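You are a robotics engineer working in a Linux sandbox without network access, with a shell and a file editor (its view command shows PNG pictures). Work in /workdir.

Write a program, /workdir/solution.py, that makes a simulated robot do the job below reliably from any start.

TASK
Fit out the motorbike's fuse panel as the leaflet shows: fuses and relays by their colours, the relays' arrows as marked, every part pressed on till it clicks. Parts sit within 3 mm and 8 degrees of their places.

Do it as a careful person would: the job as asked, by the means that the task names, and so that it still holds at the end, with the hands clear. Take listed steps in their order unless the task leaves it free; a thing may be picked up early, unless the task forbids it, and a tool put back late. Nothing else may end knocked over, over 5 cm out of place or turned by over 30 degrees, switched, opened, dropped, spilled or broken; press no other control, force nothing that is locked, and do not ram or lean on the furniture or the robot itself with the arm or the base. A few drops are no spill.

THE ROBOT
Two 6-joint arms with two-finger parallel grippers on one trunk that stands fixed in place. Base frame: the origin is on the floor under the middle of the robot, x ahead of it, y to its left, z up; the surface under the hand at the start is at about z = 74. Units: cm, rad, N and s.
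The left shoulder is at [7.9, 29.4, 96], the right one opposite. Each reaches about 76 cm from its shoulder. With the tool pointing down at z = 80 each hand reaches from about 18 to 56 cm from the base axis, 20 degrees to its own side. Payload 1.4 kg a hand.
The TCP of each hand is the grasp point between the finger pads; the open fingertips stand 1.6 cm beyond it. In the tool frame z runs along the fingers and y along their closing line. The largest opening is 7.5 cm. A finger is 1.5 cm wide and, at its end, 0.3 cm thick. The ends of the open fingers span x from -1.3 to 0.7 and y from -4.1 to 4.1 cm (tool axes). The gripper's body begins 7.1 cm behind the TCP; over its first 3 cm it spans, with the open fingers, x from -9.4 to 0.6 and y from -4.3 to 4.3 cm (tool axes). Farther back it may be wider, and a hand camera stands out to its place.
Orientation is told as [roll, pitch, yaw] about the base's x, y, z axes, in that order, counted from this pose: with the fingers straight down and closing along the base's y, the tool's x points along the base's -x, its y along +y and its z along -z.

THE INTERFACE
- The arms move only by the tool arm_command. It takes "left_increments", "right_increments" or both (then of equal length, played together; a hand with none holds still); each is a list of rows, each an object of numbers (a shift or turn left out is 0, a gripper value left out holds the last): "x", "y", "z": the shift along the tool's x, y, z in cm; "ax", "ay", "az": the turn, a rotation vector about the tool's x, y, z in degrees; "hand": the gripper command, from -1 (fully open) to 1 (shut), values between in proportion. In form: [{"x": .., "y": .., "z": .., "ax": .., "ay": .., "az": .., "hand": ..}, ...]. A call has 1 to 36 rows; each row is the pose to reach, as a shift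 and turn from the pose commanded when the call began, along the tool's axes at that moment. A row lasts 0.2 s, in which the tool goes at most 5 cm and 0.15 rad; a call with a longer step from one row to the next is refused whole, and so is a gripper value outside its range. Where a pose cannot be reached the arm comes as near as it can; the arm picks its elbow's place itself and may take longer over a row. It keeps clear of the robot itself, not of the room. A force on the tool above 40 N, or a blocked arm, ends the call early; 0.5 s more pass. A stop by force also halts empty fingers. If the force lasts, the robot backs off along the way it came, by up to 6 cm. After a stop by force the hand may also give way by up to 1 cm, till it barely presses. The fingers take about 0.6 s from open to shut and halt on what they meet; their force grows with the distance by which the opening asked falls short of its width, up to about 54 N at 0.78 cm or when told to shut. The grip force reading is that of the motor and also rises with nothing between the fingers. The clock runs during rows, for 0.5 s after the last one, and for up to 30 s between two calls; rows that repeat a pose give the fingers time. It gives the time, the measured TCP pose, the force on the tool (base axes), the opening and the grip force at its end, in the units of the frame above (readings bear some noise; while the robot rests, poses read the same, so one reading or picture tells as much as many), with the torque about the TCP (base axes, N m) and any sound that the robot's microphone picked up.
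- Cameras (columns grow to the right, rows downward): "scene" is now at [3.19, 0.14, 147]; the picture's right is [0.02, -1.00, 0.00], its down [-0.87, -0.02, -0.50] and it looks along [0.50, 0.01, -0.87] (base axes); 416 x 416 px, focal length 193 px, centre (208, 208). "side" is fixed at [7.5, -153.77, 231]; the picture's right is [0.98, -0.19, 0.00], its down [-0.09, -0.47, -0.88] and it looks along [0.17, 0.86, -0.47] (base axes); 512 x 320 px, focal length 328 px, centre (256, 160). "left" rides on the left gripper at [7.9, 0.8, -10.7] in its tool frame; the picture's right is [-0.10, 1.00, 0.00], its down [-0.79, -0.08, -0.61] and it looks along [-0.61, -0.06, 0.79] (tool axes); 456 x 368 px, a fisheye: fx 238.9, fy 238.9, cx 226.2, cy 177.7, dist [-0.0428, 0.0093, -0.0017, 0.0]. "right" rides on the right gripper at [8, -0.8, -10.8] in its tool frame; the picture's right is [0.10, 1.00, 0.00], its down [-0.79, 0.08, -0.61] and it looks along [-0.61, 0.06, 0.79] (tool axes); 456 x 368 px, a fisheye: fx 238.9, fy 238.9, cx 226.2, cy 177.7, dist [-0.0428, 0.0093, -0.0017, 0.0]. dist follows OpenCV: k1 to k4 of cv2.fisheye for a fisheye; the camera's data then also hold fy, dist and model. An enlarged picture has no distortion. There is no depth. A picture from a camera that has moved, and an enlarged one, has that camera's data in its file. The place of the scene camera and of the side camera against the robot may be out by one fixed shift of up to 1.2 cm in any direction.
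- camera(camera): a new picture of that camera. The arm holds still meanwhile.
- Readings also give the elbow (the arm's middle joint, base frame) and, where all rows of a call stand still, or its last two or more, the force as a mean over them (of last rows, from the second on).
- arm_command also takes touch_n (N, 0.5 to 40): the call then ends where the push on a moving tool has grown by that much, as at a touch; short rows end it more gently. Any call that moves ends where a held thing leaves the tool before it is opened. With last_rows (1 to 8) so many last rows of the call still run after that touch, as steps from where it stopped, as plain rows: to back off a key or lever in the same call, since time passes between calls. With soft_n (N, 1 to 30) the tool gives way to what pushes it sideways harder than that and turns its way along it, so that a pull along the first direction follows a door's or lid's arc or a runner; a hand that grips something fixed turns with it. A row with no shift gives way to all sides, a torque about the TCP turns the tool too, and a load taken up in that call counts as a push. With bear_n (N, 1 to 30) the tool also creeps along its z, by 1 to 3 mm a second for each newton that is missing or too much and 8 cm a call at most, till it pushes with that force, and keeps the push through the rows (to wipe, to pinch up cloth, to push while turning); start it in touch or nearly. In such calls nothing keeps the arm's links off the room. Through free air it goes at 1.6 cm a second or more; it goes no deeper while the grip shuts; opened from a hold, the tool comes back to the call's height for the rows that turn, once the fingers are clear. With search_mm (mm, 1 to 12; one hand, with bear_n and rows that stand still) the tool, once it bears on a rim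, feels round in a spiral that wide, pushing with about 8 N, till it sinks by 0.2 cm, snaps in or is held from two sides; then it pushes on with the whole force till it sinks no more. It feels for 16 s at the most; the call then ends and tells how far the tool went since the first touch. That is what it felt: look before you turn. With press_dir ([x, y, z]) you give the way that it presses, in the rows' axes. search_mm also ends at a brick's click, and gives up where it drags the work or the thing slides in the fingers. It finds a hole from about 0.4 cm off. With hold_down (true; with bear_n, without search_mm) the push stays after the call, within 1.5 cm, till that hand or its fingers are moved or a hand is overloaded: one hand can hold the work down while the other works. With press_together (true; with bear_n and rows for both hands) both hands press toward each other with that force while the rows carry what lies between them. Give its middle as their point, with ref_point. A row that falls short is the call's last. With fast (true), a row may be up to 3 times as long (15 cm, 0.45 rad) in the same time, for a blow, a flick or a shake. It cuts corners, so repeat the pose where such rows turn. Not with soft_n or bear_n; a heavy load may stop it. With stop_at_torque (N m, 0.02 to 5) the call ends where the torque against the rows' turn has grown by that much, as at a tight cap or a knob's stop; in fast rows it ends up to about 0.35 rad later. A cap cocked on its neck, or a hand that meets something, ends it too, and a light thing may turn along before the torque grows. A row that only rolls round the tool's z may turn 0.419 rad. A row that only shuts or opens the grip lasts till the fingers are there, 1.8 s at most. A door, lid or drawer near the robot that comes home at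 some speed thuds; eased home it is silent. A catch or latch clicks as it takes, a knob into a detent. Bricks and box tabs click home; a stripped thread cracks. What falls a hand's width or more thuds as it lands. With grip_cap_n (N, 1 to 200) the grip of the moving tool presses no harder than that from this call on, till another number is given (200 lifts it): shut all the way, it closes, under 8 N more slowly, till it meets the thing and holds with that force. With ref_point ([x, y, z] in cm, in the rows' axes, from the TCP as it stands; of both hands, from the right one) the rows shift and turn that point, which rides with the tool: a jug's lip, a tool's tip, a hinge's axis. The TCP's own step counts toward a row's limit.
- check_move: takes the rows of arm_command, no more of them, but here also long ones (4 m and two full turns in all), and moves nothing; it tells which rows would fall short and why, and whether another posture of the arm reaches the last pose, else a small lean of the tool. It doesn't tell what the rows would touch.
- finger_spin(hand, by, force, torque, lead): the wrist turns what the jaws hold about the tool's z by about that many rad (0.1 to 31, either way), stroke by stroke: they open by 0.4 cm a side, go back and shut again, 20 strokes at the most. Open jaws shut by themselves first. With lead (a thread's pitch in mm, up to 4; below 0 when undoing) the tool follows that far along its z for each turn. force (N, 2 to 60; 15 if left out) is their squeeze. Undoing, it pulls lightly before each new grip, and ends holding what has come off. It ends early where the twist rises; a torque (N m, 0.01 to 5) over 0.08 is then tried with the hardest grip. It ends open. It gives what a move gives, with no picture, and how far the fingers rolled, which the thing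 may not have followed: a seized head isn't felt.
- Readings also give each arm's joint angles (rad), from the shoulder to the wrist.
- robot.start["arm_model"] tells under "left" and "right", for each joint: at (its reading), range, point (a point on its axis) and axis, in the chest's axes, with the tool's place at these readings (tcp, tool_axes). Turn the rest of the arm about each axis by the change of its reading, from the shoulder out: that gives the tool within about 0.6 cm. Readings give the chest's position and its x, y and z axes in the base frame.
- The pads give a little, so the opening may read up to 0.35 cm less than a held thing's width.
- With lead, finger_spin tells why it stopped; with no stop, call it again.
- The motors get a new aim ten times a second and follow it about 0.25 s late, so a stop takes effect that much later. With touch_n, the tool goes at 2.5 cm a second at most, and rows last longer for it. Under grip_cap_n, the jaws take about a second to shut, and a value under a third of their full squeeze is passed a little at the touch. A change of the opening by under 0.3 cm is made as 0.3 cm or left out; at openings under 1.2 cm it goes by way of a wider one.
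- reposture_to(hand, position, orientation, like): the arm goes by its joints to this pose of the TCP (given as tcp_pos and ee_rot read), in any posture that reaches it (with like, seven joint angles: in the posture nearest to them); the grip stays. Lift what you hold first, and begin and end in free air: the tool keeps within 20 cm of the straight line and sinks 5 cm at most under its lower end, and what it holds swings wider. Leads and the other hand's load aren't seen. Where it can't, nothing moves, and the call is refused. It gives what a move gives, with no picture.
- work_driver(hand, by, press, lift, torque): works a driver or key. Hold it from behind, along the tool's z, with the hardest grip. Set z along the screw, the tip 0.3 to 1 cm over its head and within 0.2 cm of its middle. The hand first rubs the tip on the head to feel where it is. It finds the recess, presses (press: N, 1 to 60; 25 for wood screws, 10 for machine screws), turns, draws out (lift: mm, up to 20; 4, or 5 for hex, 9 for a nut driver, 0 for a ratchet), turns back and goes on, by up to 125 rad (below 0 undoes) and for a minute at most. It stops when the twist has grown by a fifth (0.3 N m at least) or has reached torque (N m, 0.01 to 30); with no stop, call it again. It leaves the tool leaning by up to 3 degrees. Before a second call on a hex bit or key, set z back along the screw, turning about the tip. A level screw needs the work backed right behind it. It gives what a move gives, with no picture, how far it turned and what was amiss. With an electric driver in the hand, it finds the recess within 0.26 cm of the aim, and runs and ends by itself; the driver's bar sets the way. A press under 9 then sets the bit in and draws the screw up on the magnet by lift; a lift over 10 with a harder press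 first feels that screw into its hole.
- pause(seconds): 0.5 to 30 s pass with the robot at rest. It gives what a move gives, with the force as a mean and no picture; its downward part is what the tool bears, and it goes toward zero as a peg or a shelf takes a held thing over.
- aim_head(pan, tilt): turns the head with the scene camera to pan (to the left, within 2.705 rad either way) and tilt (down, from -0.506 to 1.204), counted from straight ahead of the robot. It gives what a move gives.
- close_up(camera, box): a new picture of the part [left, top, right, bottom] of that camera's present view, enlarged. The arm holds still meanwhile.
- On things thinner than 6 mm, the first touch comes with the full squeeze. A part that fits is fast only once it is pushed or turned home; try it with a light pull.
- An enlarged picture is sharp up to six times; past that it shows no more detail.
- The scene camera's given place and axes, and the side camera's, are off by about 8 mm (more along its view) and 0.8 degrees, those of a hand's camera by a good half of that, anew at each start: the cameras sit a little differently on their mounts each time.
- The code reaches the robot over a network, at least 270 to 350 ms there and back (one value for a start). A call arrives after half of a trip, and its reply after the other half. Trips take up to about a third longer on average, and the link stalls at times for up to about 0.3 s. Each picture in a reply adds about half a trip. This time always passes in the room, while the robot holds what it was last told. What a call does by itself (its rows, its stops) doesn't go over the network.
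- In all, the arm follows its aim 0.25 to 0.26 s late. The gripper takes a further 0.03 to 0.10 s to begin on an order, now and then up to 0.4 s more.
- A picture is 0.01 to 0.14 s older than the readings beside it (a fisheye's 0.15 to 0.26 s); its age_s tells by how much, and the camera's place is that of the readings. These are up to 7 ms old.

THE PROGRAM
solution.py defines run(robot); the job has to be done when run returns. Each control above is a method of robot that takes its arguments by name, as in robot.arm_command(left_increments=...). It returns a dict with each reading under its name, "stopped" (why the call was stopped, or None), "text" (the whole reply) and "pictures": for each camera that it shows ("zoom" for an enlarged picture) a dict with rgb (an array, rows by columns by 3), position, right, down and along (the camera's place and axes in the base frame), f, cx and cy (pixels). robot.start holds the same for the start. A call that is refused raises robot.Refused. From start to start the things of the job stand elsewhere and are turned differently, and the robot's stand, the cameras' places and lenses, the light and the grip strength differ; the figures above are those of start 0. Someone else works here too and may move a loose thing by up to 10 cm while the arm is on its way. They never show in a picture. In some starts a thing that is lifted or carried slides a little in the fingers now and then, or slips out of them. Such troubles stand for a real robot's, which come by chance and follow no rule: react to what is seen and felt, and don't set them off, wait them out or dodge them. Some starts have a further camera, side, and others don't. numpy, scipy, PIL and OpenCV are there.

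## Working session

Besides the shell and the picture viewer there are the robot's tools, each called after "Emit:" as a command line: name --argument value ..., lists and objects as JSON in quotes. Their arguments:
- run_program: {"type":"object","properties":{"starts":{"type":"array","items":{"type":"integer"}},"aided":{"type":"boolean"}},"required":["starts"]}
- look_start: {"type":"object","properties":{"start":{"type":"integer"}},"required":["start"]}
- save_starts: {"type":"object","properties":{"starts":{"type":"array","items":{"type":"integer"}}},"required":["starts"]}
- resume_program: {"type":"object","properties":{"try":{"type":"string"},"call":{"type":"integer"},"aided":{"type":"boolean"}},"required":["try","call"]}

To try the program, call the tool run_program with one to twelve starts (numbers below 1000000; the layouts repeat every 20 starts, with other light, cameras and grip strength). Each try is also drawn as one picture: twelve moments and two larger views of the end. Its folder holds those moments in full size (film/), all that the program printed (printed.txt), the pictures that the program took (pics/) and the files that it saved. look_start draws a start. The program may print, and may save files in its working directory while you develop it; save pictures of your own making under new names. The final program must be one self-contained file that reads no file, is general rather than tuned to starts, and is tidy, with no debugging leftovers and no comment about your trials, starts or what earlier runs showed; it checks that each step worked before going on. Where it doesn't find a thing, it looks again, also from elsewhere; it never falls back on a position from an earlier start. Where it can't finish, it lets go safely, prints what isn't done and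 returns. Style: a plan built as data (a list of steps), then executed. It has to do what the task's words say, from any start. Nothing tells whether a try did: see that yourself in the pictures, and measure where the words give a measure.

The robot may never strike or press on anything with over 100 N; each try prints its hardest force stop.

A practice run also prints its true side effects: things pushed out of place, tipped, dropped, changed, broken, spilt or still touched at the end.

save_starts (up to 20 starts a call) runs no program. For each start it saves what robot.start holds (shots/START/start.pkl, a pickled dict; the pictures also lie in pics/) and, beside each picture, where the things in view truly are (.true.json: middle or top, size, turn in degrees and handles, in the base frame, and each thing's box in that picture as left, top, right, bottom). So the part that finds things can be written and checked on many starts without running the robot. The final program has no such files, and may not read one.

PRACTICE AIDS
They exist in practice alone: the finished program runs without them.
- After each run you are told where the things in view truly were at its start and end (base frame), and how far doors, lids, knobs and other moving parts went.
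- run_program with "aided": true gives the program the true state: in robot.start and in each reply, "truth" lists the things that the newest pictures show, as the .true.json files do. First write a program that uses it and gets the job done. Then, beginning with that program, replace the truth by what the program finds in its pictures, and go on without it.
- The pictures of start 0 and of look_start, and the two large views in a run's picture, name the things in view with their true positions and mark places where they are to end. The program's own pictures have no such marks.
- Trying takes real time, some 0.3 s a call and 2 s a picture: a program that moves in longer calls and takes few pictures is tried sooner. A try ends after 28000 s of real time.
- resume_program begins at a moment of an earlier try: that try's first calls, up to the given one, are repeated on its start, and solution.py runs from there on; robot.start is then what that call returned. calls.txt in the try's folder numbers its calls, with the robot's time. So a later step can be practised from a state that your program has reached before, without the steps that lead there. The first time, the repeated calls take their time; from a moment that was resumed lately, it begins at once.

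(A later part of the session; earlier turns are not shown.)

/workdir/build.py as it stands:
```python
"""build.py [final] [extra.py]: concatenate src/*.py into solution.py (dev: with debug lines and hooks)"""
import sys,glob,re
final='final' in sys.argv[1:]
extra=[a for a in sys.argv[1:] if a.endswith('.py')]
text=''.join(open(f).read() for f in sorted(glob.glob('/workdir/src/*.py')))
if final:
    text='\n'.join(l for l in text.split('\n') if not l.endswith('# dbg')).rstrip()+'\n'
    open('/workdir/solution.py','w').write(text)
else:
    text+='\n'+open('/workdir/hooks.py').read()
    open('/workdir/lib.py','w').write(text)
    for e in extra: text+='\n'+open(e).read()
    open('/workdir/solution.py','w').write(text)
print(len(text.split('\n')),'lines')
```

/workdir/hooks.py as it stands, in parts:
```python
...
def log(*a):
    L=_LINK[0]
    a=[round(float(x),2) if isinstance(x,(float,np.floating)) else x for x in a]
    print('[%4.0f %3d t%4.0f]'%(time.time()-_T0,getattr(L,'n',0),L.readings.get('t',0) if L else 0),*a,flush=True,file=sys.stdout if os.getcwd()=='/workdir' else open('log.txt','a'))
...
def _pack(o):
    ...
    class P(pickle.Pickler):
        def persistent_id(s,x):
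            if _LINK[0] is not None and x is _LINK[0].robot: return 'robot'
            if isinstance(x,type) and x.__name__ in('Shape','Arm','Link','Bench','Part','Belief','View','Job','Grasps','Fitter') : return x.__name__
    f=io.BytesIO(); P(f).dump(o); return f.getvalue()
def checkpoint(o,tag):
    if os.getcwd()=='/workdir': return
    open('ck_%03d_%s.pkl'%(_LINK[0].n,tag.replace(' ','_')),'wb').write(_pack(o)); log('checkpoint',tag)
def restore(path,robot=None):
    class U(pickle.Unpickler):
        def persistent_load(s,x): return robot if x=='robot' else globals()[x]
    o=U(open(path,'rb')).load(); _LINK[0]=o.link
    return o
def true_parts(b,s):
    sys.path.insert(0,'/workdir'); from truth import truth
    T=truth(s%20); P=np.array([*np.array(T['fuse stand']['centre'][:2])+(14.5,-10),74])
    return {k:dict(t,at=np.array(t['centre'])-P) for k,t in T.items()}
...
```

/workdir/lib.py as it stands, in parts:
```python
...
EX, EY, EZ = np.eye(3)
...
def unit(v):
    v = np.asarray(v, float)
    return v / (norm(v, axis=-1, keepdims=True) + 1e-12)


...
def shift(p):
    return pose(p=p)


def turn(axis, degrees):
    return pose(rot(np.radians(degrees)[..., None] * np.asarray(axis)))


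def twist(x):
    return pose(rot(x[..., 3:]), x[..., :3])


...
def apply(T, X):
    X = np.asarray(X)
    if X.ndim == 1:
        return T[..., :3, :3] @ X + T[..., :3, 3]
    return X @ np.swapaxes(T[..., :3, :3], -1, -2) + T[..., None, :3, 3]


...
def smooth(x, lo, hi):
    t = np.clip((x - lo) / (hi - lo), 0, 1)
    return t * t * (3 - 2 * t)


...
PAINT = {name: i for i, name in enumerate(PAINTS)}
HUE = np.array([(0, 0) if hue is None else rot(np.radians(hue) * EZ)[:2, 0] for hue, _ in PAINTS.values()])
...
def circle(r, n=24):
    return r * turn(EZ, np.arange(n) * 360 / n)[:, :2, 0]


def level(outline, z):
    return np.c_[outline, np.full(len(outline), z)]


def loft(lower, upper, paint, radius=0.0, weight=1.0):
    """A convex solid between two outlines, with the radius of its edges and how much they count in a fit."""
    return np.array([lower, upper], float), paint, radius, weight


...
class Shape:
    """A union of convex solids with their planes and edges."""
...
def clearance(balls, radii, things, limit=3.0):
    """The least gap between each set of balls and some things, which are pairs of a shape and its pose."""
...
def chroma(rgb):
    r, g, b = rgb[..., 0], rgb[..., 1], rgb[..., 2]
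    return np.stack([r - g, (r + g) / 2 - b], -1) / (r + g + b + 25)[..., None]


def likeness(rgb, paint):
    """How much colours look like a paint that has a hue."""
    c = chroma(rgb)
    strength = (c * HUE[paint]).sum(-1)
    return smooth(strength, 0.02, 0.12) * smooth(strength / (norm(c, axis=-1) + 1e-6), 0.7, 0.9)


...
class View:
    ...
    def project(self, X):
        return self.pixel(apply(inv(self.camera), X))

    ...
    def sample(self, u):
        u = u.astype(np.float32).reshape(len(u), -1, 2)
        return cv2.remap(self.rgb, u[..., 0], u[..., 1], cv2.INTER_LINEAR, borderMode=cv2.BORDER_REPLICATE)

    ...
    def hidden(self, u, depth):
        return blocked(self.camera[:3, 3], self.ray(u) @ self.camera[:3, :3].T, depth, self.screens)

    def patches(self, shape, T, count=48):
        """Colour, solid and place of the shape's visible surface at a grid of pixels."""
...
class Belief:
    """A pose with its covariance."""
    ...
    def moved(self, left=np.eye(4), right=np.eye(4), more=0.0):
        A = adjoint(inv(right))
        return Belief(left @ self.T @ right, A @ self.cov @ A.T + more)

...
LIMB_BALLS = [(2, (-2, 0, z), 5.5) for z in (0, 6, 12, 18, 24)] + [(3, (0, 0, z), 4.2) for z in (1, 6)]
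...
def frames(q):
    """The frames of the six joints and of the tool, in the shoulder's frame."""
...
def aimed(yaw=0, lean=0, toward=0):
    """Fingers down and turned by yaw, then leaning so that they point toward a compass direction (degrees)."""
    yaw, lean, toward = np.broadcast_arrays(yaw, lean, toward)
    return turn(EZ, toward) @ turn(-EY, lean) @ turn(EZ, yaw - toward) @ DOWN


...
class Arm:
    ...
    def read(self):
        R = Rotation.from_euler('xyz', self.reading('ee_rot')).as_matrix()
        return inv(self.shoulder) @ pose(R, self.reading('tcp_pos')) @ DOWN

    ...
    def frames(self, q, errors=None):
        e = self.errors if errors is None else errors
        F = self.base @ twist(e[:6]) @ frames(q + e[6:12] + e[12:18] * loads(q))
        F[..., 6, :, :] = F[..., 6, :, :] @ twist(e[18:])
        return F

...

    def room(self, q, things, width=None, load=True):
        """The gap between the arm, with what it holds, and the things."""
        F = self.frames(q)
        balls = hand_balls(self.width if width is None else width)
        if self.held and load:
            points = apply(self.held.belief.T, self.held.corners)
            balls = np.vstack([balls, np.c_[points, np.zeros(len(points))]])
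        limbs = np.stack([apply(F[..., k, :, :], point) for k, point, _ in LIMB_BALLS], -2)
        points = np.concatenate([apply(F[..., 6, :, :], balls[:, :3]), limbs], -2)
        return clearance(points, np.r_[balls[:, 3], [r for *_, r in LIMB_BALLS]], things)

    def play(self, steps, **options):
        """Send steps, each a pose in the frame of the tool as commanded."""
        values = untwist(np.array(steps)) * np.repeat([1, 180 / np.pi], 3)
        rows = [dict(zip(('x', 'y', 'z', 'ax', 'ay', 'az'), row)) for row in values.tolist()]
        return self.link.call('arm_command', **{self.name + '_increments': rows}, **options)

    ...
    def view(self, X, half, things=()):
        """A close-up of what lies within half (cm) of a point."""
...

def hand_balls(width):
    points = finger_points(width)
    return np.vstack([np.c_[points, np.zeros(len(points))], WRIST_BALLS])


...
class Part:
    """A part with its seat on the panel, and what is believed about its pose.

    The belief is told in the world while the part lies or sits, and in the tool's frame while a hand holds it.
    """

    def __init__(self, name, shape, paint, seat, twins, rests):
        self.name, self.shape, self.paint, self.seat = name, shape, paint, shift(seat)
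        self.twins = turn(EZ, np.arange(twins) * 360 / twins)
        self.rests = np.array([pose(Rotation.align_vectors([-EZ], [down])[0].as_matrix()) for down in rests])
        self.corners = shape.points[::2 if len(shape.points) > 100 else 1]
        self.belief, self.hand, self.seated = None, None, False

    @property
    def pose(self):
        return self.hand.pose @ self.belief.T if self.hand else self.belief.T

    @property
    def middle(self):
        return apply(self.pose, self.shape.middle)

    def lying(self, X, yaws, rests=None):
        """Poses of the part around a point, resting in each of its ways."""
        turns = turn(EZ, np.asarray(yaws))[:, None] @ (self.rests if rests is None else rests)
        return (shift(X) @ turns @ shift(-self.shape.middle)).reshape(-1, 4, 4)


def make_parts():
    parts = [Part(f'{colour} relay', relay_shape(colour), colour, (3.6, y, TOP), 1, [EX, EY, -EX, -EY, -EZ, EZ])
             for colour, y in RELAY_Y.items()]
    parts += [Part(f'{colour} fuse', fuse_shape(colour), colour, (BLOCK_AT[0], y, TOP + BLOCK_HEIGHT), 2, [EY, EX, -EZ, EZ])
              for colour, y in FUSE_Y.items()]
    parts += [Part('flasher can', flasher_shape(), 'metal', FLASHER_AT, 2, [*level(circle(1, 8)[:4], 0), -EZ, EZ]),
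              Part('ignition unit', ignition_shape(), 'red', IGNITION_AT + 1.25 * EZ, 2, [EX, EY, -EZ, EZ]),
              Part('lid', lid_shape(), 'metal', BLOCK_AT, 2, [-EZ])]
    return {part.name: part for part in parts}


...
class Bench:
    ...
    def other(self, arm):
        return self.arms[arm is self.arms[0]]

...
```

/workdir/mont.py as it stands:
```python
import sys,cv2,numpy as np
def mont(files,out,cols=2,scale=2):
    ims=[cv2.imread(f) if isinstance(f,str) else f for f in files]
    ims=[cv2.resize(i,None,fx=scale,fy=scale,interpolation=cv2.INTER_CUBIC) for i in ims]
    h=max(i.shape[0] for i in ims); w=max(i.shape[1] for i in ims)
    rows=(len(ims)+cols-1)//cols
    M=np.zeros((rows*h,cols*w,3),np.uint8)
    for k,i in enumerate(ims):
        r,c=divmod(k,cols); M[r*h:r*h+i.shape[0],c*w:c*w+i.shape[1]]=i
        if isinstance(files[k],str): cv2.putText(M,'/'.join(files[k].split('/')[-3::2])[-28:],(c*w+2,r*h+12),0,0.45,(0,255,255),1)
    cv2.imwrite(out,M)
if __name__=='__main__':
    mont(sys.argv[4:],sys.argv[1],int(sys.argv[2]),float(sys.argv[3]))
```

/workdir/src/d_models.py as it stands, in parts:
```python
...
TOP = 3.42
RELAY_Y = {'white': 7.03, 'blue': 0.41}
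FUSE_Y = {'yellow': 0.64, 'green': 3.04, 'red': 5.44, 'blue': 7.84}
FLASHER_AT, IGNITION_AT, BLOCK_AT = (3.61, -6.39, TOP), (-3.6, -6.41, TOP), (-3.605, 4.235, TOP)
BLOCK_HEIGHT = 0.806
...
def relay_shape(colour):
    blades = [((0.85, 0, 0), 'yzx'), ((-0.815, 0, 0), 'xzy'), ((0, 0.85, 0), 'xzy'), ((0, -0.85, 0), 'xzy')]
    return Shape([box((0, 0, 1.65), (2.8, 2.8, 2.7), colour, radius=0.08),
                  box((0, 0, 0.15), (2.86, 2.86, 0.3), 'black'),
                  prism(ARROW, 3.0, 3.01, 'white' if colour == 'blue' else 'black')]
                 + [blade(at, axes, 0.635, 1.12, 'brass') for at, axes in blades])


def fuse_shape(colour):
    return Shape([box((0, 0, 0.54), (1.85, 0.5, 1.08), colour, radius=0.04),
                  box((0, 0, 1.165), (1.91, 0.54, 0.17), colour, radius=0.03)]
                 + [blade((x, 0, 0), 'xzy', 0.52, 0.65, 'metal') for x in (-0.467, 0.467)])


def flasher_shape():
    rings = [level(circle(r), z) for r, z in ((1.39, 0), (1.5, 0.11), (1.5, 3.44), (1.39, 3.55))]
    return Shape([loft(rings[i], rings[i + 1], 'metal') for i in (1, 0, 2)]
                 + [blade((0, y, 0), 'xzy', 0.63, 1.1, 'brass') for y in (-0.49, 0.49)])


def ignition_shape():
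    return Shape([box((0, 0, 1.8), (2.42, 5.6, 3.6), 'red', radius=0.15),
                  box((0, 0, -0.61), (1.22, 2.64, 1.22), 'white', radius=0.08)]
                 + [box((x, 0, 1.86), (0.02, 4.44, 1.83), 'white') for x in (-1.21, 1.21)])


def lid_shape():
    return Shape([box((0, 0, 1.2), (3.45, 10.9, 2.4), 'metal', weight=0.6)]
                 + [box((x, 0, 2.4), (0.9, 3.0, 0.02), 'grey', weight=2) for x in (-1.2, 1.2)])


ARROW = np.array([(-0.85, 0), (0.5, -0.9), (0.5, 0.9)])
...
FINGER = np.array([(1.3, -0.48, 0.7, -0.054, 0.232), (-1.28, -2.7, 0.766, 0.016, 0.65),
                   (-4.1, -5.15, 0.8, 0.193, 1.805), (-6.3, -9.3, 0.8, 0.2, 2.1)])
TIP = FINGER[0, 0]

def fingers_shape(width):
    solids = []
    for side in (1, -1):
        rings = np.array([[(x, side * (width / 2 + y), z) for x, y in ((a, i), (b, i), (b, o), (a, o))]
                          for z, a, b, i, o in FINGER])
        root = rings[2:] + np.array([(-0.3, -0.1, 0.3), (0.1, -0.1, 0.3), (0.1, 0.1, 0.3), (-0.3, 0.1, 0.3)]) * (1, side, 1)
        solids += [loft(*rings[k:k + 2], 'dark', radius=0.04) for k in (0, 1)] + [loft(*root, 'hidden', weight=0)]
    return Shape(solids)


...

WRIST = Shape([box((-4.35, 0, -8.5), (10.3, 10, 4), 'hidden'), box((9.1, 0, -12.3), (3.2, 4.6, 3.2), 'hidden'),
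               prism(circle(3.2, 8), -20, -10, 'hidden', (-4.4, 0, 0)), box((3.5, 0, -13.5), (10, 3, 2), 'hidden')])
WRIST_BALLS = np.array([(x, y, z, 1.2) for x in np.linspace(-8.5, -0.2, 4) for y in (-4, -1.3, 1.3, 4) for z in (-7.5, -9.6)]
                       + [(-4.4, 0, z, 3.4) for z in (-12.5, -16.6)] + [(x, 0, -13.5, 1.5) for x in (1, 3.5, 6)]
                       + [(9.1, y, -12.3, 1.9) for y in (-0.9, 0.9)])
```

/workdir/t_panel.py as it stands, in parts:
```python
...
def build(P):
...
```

```bash
cd /workdir && ls runs/010_start19/*.jpg | tail -6; python3 mont.py /tmp/m.png 3 1.1 runs/010_start12/*touch.jpg runs/010_start19/*touch.jpg runs/010_start19/*look.jpg runs/010_start19/*inspect.jpg runs/010_start19/d003*.jpg
```

```text
runs/010_start19/d010_sight.jpg
runs/010_start19/d011_sight.jpg
runs/010_start19/d012_touch.jpg
runs/010_start19/d013_look.jpg
runs/010_start19/d014_look.jpg
runs/010_start19/d015_inspect.jpg
```

View /tmp/m.png

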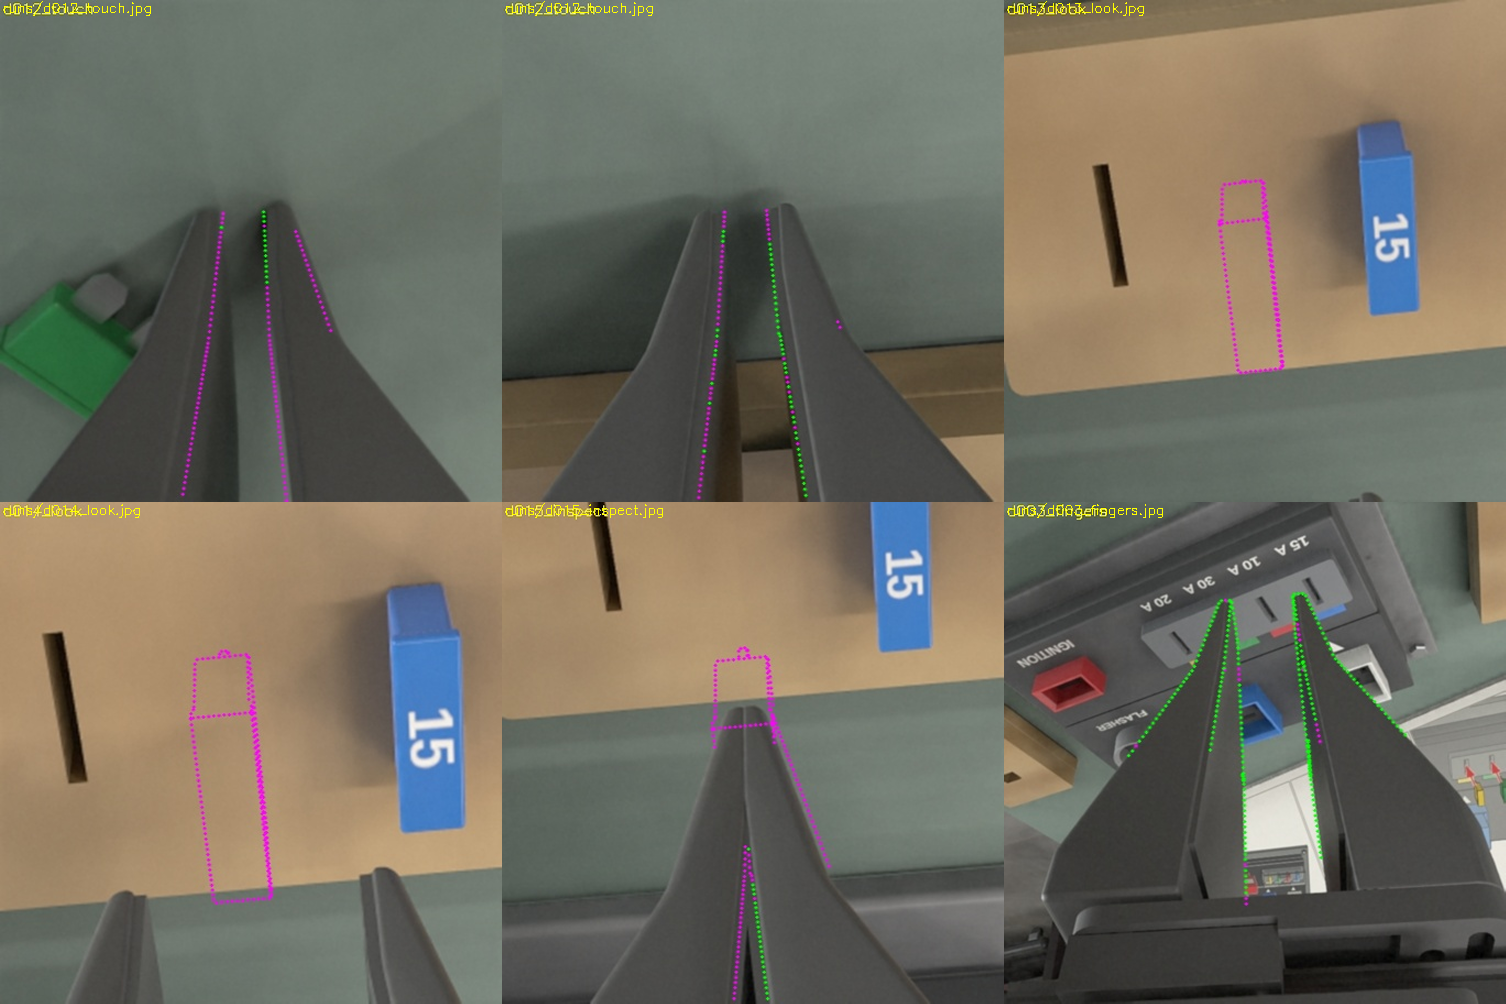

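```bash
cd /workdir
python3 - <<'EOF'
p='hooks.py'; s=open(p).read(); s=s.replace("(14.5,-10),74","(14.3,-11.6),74"); open(p,'w').write(s)
p='src/d_models.py'; s=open(p).read()
i=s.index('def fingers_shape'); j=s.index('WRIST = Shape')
s=s[:i]+'''def fingers_shape(width, play=0.0):
    """The fingers at an opening, or the room that they sweep as each opens by play."""
    solids = []
    for side in (1, -1):
        rings = np.array([[(x, side * (width / 2 + y), z) for x, y in ((a, i), (b, i), (b, o + play), (a, o + play))]
                          for z, a, b, i, o in FINGER])
        root = rings[2:] + np.array([(-0.3, -0.1, 0.3), (0.1, -0.1, 0.3), (0.1, 0.1, 0.3), (-0.3, 0.1, 0.3)]) * (1, side, 1)
        solids += [loft(*rings[k:k + 2], 'dark', radius=0.04) for k in (0, 1)] + [loft(*root, 'hidden', weight=0)]
    return Shape(solids)


def finger_section(z):
    return (np.interp(-z, -FINGER[:, 0], FINGER[:, k]) for k in range(1, 5))


def hand_balls(width, play=0.0, spare=0.0):
    """Rows of x, y, z and radius that stand for the gripper: points on its fingers and balls in its body."""
    levels = TIP - np.array([0, 0.25, 0.5, 0.8, 1.1, 1.5, 2, 2.6, 3.3, 4, 4.7, 5.4, 6.5, 7.6])
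    points = [(x, side * (width / 2 + y), z, 0) for z, a, b, inner, outer in zip(levels, *finger_section(levels))
              for side in (1, -1) for y, count in ((inner, 2 + (z == TIP)), (outer + play, 3 + (z < -1)))
              for x in np.linspace(a, b, count)]
    return np.vstack([points, WRIST_BALLS + (0, 0, 0, spare)])


'''+s[j:]
open(p,'w').write(s)
p='src/e_arm.py'; s=open(p).read()
i=s.index('def hand_balls'); s=s[:i]
i=s.index('    def room(self'); j=s.index('    def play(')
s=s[:i]+'''    def room(self, q, things, balls=None):
        """The gap between the arm and the things; the gripper counts as it is now unless its balls are given."""
        if balls is None:
            load = apply(self.held.belief.T, self.held.corners) if self.held else np.zeros((0, 3))
            balls = np.vstack([hand_balls(self.width), level(load, 0)])
        F = self.frames(q)
        limbs = np.stack([apply(F[..., k, :, :], point) for k, point, _ in LIMB_BALLS], -2)
        points = np.concatenate([apply(F[..., 6, :, :], balls[:, :3]), limbs], -2)
        return clearance(points, np.r_[balls[:, 3], [r for *_, r in LIMB_BALLS]], things)

'''+s[j:]
open(p,'w').write(s)
EOF
cat > src/f_parts.py <<'EOF'
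# ---------------------------------------------------------------- the parts and the ways to hold them

class Grasps:
    """Poses of the tool in a part's frame, each with its opening and a cost that grows as the hold gets weaker.

    A pair of faces is given by the turn that brings the closing line across it, the width between the faces,
    their breadth and their height.
    """

    def __init__(self, faces):
        poses, widths, costs, leans = [], [], [], []
        lean, depth, aside = (a.ravel() for a in np.meshgrid(np.arange(-180, 180, 15), (0.35, 0.5, 0.7, 0.92),
                                                             np.linspace(-0.3, 0.3, 5)))
        c, s = np.abs(np.cos(np.radians(lean))), np.abs(np.sin(np.radians(lean)))
        for yaw, width, breadth, height in faces:
            reach = max(breadth, width * (breadth < 0.5))
            tip = np.c_[aside * (c * breadth + s * height) - FINGER[0, 1:3].mean(), 0 * c,
                        (depth - 0.5) * (c * height + s * reach) - TIP]
            G = shift(height / 2 * EZ) @ aimed(lean=lean) @ shift(tip)
            face = np.array(list(itertools.product(np.linspace(-0.5, 0.5, 15) * breadth, [0], np.linspace(0, height, 15))))
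            x, _, z = np.moveaxis(apply(inv(G), face), -1, 0)
            a, b, _, _ = finger_section(z)
            pad = (x > a) & (x < b) & (z < TIP) & (z > TIP - 2.6)
            share = pad / np.maximum(pad.sum(1, keepdims=True), 1)
            centre = share @ face
            strength = (share * norm(face - centre[:, None], axis=2)).sum(1)
            good = strength > 0.45 * strength.max()
            for flip in (0, 180):
                poses += list(turn(EZ, yaw + flip) @ G[good])
                costs += list(np.log(strength.max() / strength[good]) + 0.4 * np.abs(centre[good, 0]))
                widths += [width] * good.sum()
                leans += list(lean[good])
        self.poses, self.widths, self.costs, self.leans = (np.array(v) for v in (poses, widths, costs, leans))


class Part:
    """A part with its seat on the panel, and what is believed about its pose.

    The belief is told in the world while the part lies or sits, and in the tool's frame while a hand holds it.
    The entry is how far the part goes down from first meeting its socket.
    """

    def __init__(self, name, shape, paint, seat, entry, twins, rests, grasps):
        self.name, self.shape, self.paint, self.seat, self.entry = name, shape, paint, shift(seat), entry
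        self.twins, self.grasps = turn(EZ, np.arange(twins) * 360 / twins), grasps
        self.rests = np.array([pose(Rotation.align_vectors([-EZ], [down])[0].as_matrix()) for down in rests])
        self.corners = shape.points[::2 if len(shape.points) > 100 else 1]
        self.belief, self.hand, self.seated = None, None, False
        self.arrow = np.zeros(4) if twins == 1 else None

    @property
    def pose(self):
        return self.hand.pose @ self.belief.T if self.hand else self.belief.T

    @property
    def middle(self):
        return apply(self.pose, self.shape.middle)

    def lying(self, X, yaws, rests=None):
        """Poses of the part around a point, resting in each of its ways."""
        turns = turn(EZ, np.asarray(yaws))[:, None] @ (self.rests if rests is None else rests)
        return (shift(X) @ turns @ shift(-self.shape.middle)).reshape(-1, 4, 4)

    def agreement(self, view, T):
        """How well the colours inside the part's outline at a pose are its own, from 0 to 1."""
        rgb, solid, _ = view.patches(self.shape, T)
        if len(rgb) < 20:
            return 0.0
        paint, light = self.shape.paint[solid], rgb.mean(1)
        plain = 1 - smooth(norm(chroma(rgb), axis=1), 0.1, 0.22)
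        plain *= np.select([paint == PAINT['black'], paint == PAINT['white']], [1 - smooth(light, 45, 90), smooth(light, 45, 90)], 1)
        weight = np.bincount(paint)[paint] ** -0.5
        return np.average(np.where(HUE[paint].any(1), likeness(rgb, paint), plain), weights=weight)

    def read_arrow(self, view):
        """Add what a view shows of a relay's arrow, and turn the belief the way that it most likely points."""
        face = level(np.array(list(itertools.product(np.linspace(-1.15, 1.15, 24), repeat=2))), self.shape.high[2])
        X = apply(self.belief.T, face)
        sight = view.camera[:3, 3] - X
        u = view.project(X)
        seen = ~view.hidden(u, norm(sight, axis=1) - 0.2) & ((u > 0) & (u < view.size)).all(1)
        facing = unit(sight[0]) @ self.belief.T[:3, 2]
        if facing < 0.15 or seen.mean() < 0.4:
            return
        rgb = view.sample(u)[seen, 0]
        mark = rgb[:, 0] * (1 if self.paint == 'blue' else -1)
        turns = turn(EZ, np.arange(4) * 90)
        x, y, _ = np.moveaxis(apply(inv(turns), face[seen]), -1, 0)
        inside = (x < ARROW[1, 0]) & (np.abs(y) < ARROW[2, 1] * (x - ARROW[0, 0]) / (ARROW[1, 0] - ARROW[0, 0]))
        inside = inside - inside.mean(1, keepdims=True)
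        match = unit(inside) @ (mark - mark.mean()) / np.hypot(norm(mark - mark.mean()), 3 * len(mark) ** 0.5)
        self.arrow += match * smooth(match.max(), 0.4, 0.7) * seen.mean()
        best = self.arrow.argmax()
        log('arrow', facing, seen.mean(), match, self.arrow)  # dbg
        self.belief, self.arrow = self.belief.moved(right=turns[best]), np.roll(self.arrow, -best)

    @property
    def arrow_known(self):
        return self.arrow is None or self.arrow[0] - self.arrow[1:].max() > 0.12


def make_parts():
    relay = Grasps([(0, 2.8, 2.8, 3.0), (90, 2.8, 2.8, 3.0)])
    fuse = Grasps([(0, 0.5, 1.85, 1.25), (90, 1.87, 0.5, 1.25)])
    parts = [Part(f'{colour} relay', relay_shape(colour), colour, (3.6, y, TOP), 1.25, 1,
                  [EX, EY, -EX, -EY, -EZ, EZ], relay) for colour, y in RELAY_Y.items()]
    parts += [Part(f'{colour} fuse', fuse_shape(colour), colour, (BLOCK_AT[0], y, TOP + BLOCK_HEIGHT), 0.65, 2,
                   [EY, EX, -EZ, EZ], fuse) for colour, y in FUSE_Y.items()]
    parts += [Part('flasher can', flasher_shape(), 'metal', FLASHER_AT, 1.36, 2, [*level(circle(1, 8)[:4], 0), -EZ, EZ],
                   Grasps([(yaw, 3.0, 0.4, 3.5) for yaw in range(0, 180, 30)])),
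              Part('ignition unit', ignition_shape(), 'red', IGNITION_AT + 1.25 * EZ, 1.22, 2, [EX, EY, -EZ, EZ],
                   Grasps([(0, 5.6, 2.4, 3.6), (90, 2.42, 5.6, 3.6)])),
              Part('lid', lid_shape(), 'metal', BLOCK_AT, 2.1, 2, [-EZ], Grasps([(90, 3.45, 6, 2.4)]))]
    return {part.name: part for part in parts}


EOF
cat > src/i_plan.py <<'EOF'
# ---------------------------------------------------------------- choosing grasps and where the hands meet

PLAY = 0.4


def shortfall(value, least, enough):
    """A cost that is endless under the least value and nothing from enough on."""
    return np.where(value < least, np.inf, np.clip((enough - value) / (enough - least), 0, 1) ** 2)


def by_width(widths, measure):
    """Apply measure(width, indices) to the grasps of each opening."""
    out = np.zeros(len(widths))
    for width in np.unique(widths):
        i = np.flatnonzero(widths == width)
        out[i] = measure(width, i)
    return out


def apart(G, width, poses, widths):
    """The gap between a hand at the grasp G and another at each of the poses, both opening a little."""
    def gap(balls, T, other):
        return clearance(apply(T, balls[:, :3]), balls[:, 3], [(fingers_shape(other, PLAY), np.eye(4)), (WRIST, np.eye(4))], 0.7)

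    def measure(other, i):
        T = inv(G) @ poses[i]
        out = gap(hand_balls(other, PLAY, 0.5), T, width)
        free = out > 0
        out[free] = np.minimum(out[free], gap(hand_balls(width, PLAY, 0.5), inv(T[free]), other))
        return out

    wrists = apply(inv(G) @ poses, (-4.4, 0, -12))
    out, i = np.full(len(poses), -1.0), np.flatnonzero(norm(wrists - (-4.4, 0, -12), axis=1) > 8)
    out[i] = by_width(widths[i], lambda other, k: measure(other, i[k]))
    return out


class Planner(Bench):
    """Works out by which hands and grasps a part gets from where it is to its seat."""

    def stance(self, arm, poses, widths, things, away, least, floor):
        """The cost of the hand's being at each pose with its fingers nearly shut, and of its way out by away."""
        (q, margin), (back, margin2) = arm.reach(poses), arm.reach(away)
        cost = 1.5 * shortfall(np.minimum(margin, margin2), 0.05, 0.4)
        for angles, others, lo, hi in ((q, things[:1], floor, floor + 0.1), (q, things[1:], least, 1.0),
                                       ((2 * q + back) / 3, things[1:], least, 0), (back, things[1:], 0.4, 0)):
            i = np.flatnonzero(np.isfinite(cost))
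            gap = by_width(widths[i], lambda width, k: arm.room(angles[i[k]], others, hand_balls(width, 0, 0.5)))
            cost[i] += 1.5 * shortfall(gap, lo, max(hi, lo + 1e-3))
        return cost

    def picking(self, arm, part):
        """The cost of picking a part up by each of its grasps."""
        g = part.grasps
        poses = part.pose @ g.poses
        lean = np.degrees(np.arccos(-poses[:, 2, 2].clip(-1, 1)))
        thin = part.shape.span < 2
        cost = np.where(lean < 55, (lean / (25 if thin else 35)) ** 2 + g.costs * (2 if thin else 1), np.inf)
        i = np.flatnonzero(np.isfinite(cost))
        cost[i] += self.stance(arm, poses[i], g.widths[i], self.things(but=part), poses[i] @ shift(-4 * EZ), 0.2,
                               -0.15 if thin else 0.3)
        return cost

    def placing(self, arm, part, grasps, widths):
        """The cost of seating a part that is held by each of some grasps, and the best of its twins for that."""
        lean = np.degrees(np.arccos(-grasps[:, 2, 2].clip(-1, 1)))
        i = np.flatnonzero(lean < 50)
        costs = np.full((len(part.twins), len(grasps)), np.inf)
        for cost, twin in zip(costs, part.twins):
            poses = part.seat @ twin @ grasps[i]
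            cost[i] = (lean[i] / 25) ** 2 + self.stance(arm, poses, widths[i], self.things(but=part),
                                                        shift((part.entry + 2) * EZ) @ poses, 0.12, 0) / 2
        return costs.min(0), part.twins[costs.argmin(0)]

    def meeting(self, giver, G, taker, H):
        """A pose for a part, low over the table, at which one hand can hold it by G and the other come to H."""
        rng = np.random.default_rng(2)
        poses = pose(Rotation.random(5000, rng).as_matrix(), rng.uniform((-18, -14, 10), (-2, 14, 26), (5000, 3)))
        things = self.things(but=giver.held)
        for size in (0.25, 0.12, 0):
            (a, margin), (b, margin2), (c, margin3) = (arm.reach(poses @ T) for arm, T in
                                                       ((giver, G), (taker, H), (taker, H @ shift(-6 * EZ))))
            cost = (sum(shortfall(m, 0.06, 0.5) for m in (margin, margin2, margin3)) + poses[:, 2, 3] / 15
                    + norm(poses[:, :2, 3] - (-11, 2), axis=1) / 25 + 0.1 * np.abs(a - giver.q).max(1))
            i = np.argsort(cost)[:min(60, np.isfinite(cost).sum())]
            for arm, q in ((giver, a), (taker, b), (taker, c)):
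                cost[i] += shortfall(arm.room(q[i], things, hand_balls(3.5)), 2.0, 3.0)
            i = [k for k in i[np.argsort(cost[i])][:12] if np.isfinite(cost[k])
                 and taker.room(b[k], giver.things(a[k])[2:], hand_balls(3.5)) > 1.5
                 and giver.room(a[k], taker.things(b[k])[2:], hand_balls(3.5)) > 1.5]
            if not i:
                return None
            steps = rng.normal(size=(len(i), 60, 6)) * size * (10, 10, 10, 1, 1, 1) * (np.arange(60) > 0)[:, None]
            best, poses = poses[i[0]], (poses[i, None] @ twist(steps)).reshape(-1, 4, 4)
        return best

    def chain(self, part):
        """The cheapest list of holds, each an arm with a grasp and its width, that ends at the part's seat."""
        g = part.grasps
        ends = {arm: self.placing(arm, part, g.poses, g.widths)[0] + 2 * g.costs for arm in self.arms}
        if part.hand:
            starts = [(0.0, (part.hand, inv(part.belief.T), part.hand.width))]
            direct = self.placing(part.hand, part, inv(part.belief.T)[None], np.array([part.hand.width]))[0][0]
            options = [(direct, [starts[0][1]])]
        else:
            starts, options = [], []
            for arm in self.arms:
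                cost = self.picking(arm, part)
                k = np.argmin(cost + ends[arm])
                options.append((cost[k] + ends[arm][k] - g.costs[k], [(arm, g.poses[k], g.widths[k])]))
                starts += [(cost[k], (arm, g.poses[k], g.widths[k])) for k in np.argsort(cost)[:45] if np.isfinite(cost[k])]
        for arm in self.arms:
            last = [k for k in np.argsort(ends[arm])[:40] if np.isfinite(ends[arm][k])]
            sources = [s for s in starts if s[1][0] is not arm]
            options += [(cost + total, [hold, (arm, g.poses[k], g.widths[k])])
                        for cost, hold in sources for total, k in self.passes(g, hold, last, ends[arm])]
        if min(cost for cost, _ in options) > 5:
            options += self.detours(g, starts, ends)
        options.sort(key=lambda option: option[0])
        for cost, holds in options[:14]:
            if np.isfinite(cost) and all(self.meeting(a[0], a[1], b[0], b[1]) is not None for a, b in zip(holds, holds[1:])):
                log('chain', part.name, cost, [(h[0].name, (np.round(h[1][:3, 2], 1) + 0).tolist(), (np.round(h[1][:3, 1], 1) + 0).tolist(), np.round(apply(h[1], (0.11, 0, TIP)), 1).tolist()) for h in holds])  # dbg
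                return holds
        return None

    @staticmethod
    def passes(g, hold, takers, ahead):
        """The two best of some grasps to take a part over from a hold, each with its cost and that which lies ahead."""
        takers = np.array(takers, int)
        cost = 1.5 + ahead[takers] + 1.5 * shortfall(apart(hold[1], hold[2], g.poses[takers], g.widths[takers]), 0.12, 0.45)
        return [(cost[k], takers[k]) for k in np.argsort(cost)[:2] if np.isfinite(cost[k])]

    def detours(self, g, starts, ends):
        """Chains in which the other hand holds the part for a while and gives it back."""
        options, middles = [], np.flatnonzero(g.leans % 90 == 0)
        for arm in self.arms:
            last = [k for k in np.argsort(ends[arm])[:16] if np.isfinite(ends[arm][k])]
            sources = sorted((s for s in starts if s[1][0] is arm), key=lambda s: s[0])[:25]
            ahead, then = np.full(len(g.poses), np.inf), np.zeros(len(g.poses), int)
            for k in last if sources else []:
                gap = apart(g.poses[k], g.widths[k], g.poses[middles], g.widths[middles])
                cost = 1.5 + ends[arm][k] + 1.5 * shortfall(gap, 0.12, 0.45) + g.costs[middles]
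                better = cost < ahead[middles]
                ahead[middles[better]], then[middles[better]] = cost[better], k
            takers = [k for k in np.argsort(ahead)[:80] if np.isfinite(ahead[k])]
            options += [(cost + total, [hold, (self.other(arm), g.poses[k], g.widths[k]), (arm, g.poses[then[k]], g.widths[then[k]])])
                        for cost, hold in sources for total, k in self.passes(g, hold, takers, ahead)]
        return options


EOF
sed -i "s/'Job','Grasps','Fitter'/'Planner','Grasps','Fitter'/" hooks.py
cat > t_plan.py <<'EOF'
from lib import *
b=restore('runs/010_start12/ck_036_cal.pkl'); b.__class__=Planner; t=time.time(); b.parts=make_parts(); print(time.time()-t,{k:len(p.grasps.poses) for k,p in b.parts.items()})
for name,X,yaw in(('blue relay',(-1,25,1.4),-5),('blue relay',(-1,25,1.4),85),('yellow fuse',(-9,24,.25),33),('green fuse',(-19,-3,.25),99),('flasher can',(16,-1,1.5),-66),('ignition unit',(-6,-24,1.2),-2),('lid',(-17,-19,1.2),93)):
    p=b.parts[name]; p.belief=Belief(p.lying(X,[yaw])[0],np.eye(6)); t=time.time(); c=b.chain(p); print(c is not None,time.time()-t); p.belief=None
EOF
python3 build.py && python3 t_plan.py
```

```text
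1242 lines
0.12583374977111816 {'white relay': 1792, 'blue relay': 1792, 'yellow fuse': 1848, 'green fuse': 1848, 'red fuse': 1848, 'blue fuse': 1848, 'flasher can': 3480, 'ignition unit': 1820, 'lid': 868}
[   1  36 t  69] chain blue relay 7.1 [('left', [1.0, 0.0, 0.3], [0.0, 1.0, 0.0], [-0.2, 0.0, 0.3]), ('right', [-1.0, 0.0, 0.0], [0.0, 1.0, 0.0], [0.0, 0.0, 1.5]), ('left', [0.0, -0.3, -1.0], [-1.0, 0.0, 0.0], [-0.0, -0.4, 2.2])]
True 1.0508699417114258
[   2  36 t  69] chain blue relay 6.73 [('left', [1.0, 0.0, 0.0], [0.0, -1.0, 0.0], [-0.4, 0.0, 2.4]), ('right', [-1.0, 0.0, 0.0], [0.0, 1.0, 0.0], [-0.6, 0.0, 0.6]), ('left', [0.0, -0.3, -1.0], [-1.0, 0.0, 0.0], [-0.0, -1.0, 1.8])]
True 1.1350772380828857
[   4  36 t  69] chain yellow fuse 5.72 [('left', [0.0, 1.0, 0.0], [1.0, 0.0, 0.0], [0.0, 0.2, 0.2]), ('right', [0.5, 0.0, -0.9], [0.0, 1.0, 0.0], [0.3, 0.0, 0.8])]
True 1.240229845046997
[   5  36 t  69] chain green fuse 4.72 [('right', [0.0, 1.0, 0.0], [1.0, 0.0, 0.0], [0.0, 0.2, 0.4]), ('left', [-0.3, 0.0, -1.0], [0.0, -1.0, 0.0], [0.0, 0.0, 0.6])]
True 1.053321123123169
False 0.22685813903808594
[   6  36 t  69] chain ignition unit 3.33 [('right', [1.0, 0.0, 0.3], [0.0, 1.0, 0.0], [0.6, 0.0, 2.0]), ('left', [0.0, -0.3, -1.0], [1.0, 0.0, 0.0], [0.0, 0.7, 0.6])]
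True 0.8886208534240723
[   6  36 t  69] chain lid 2.18 [('left', [0.0, -0.3, -1.0], [1.0, 0.0, 0.0], [0.0, 0.0, 1.2])]
True 0.41239047050476074
```

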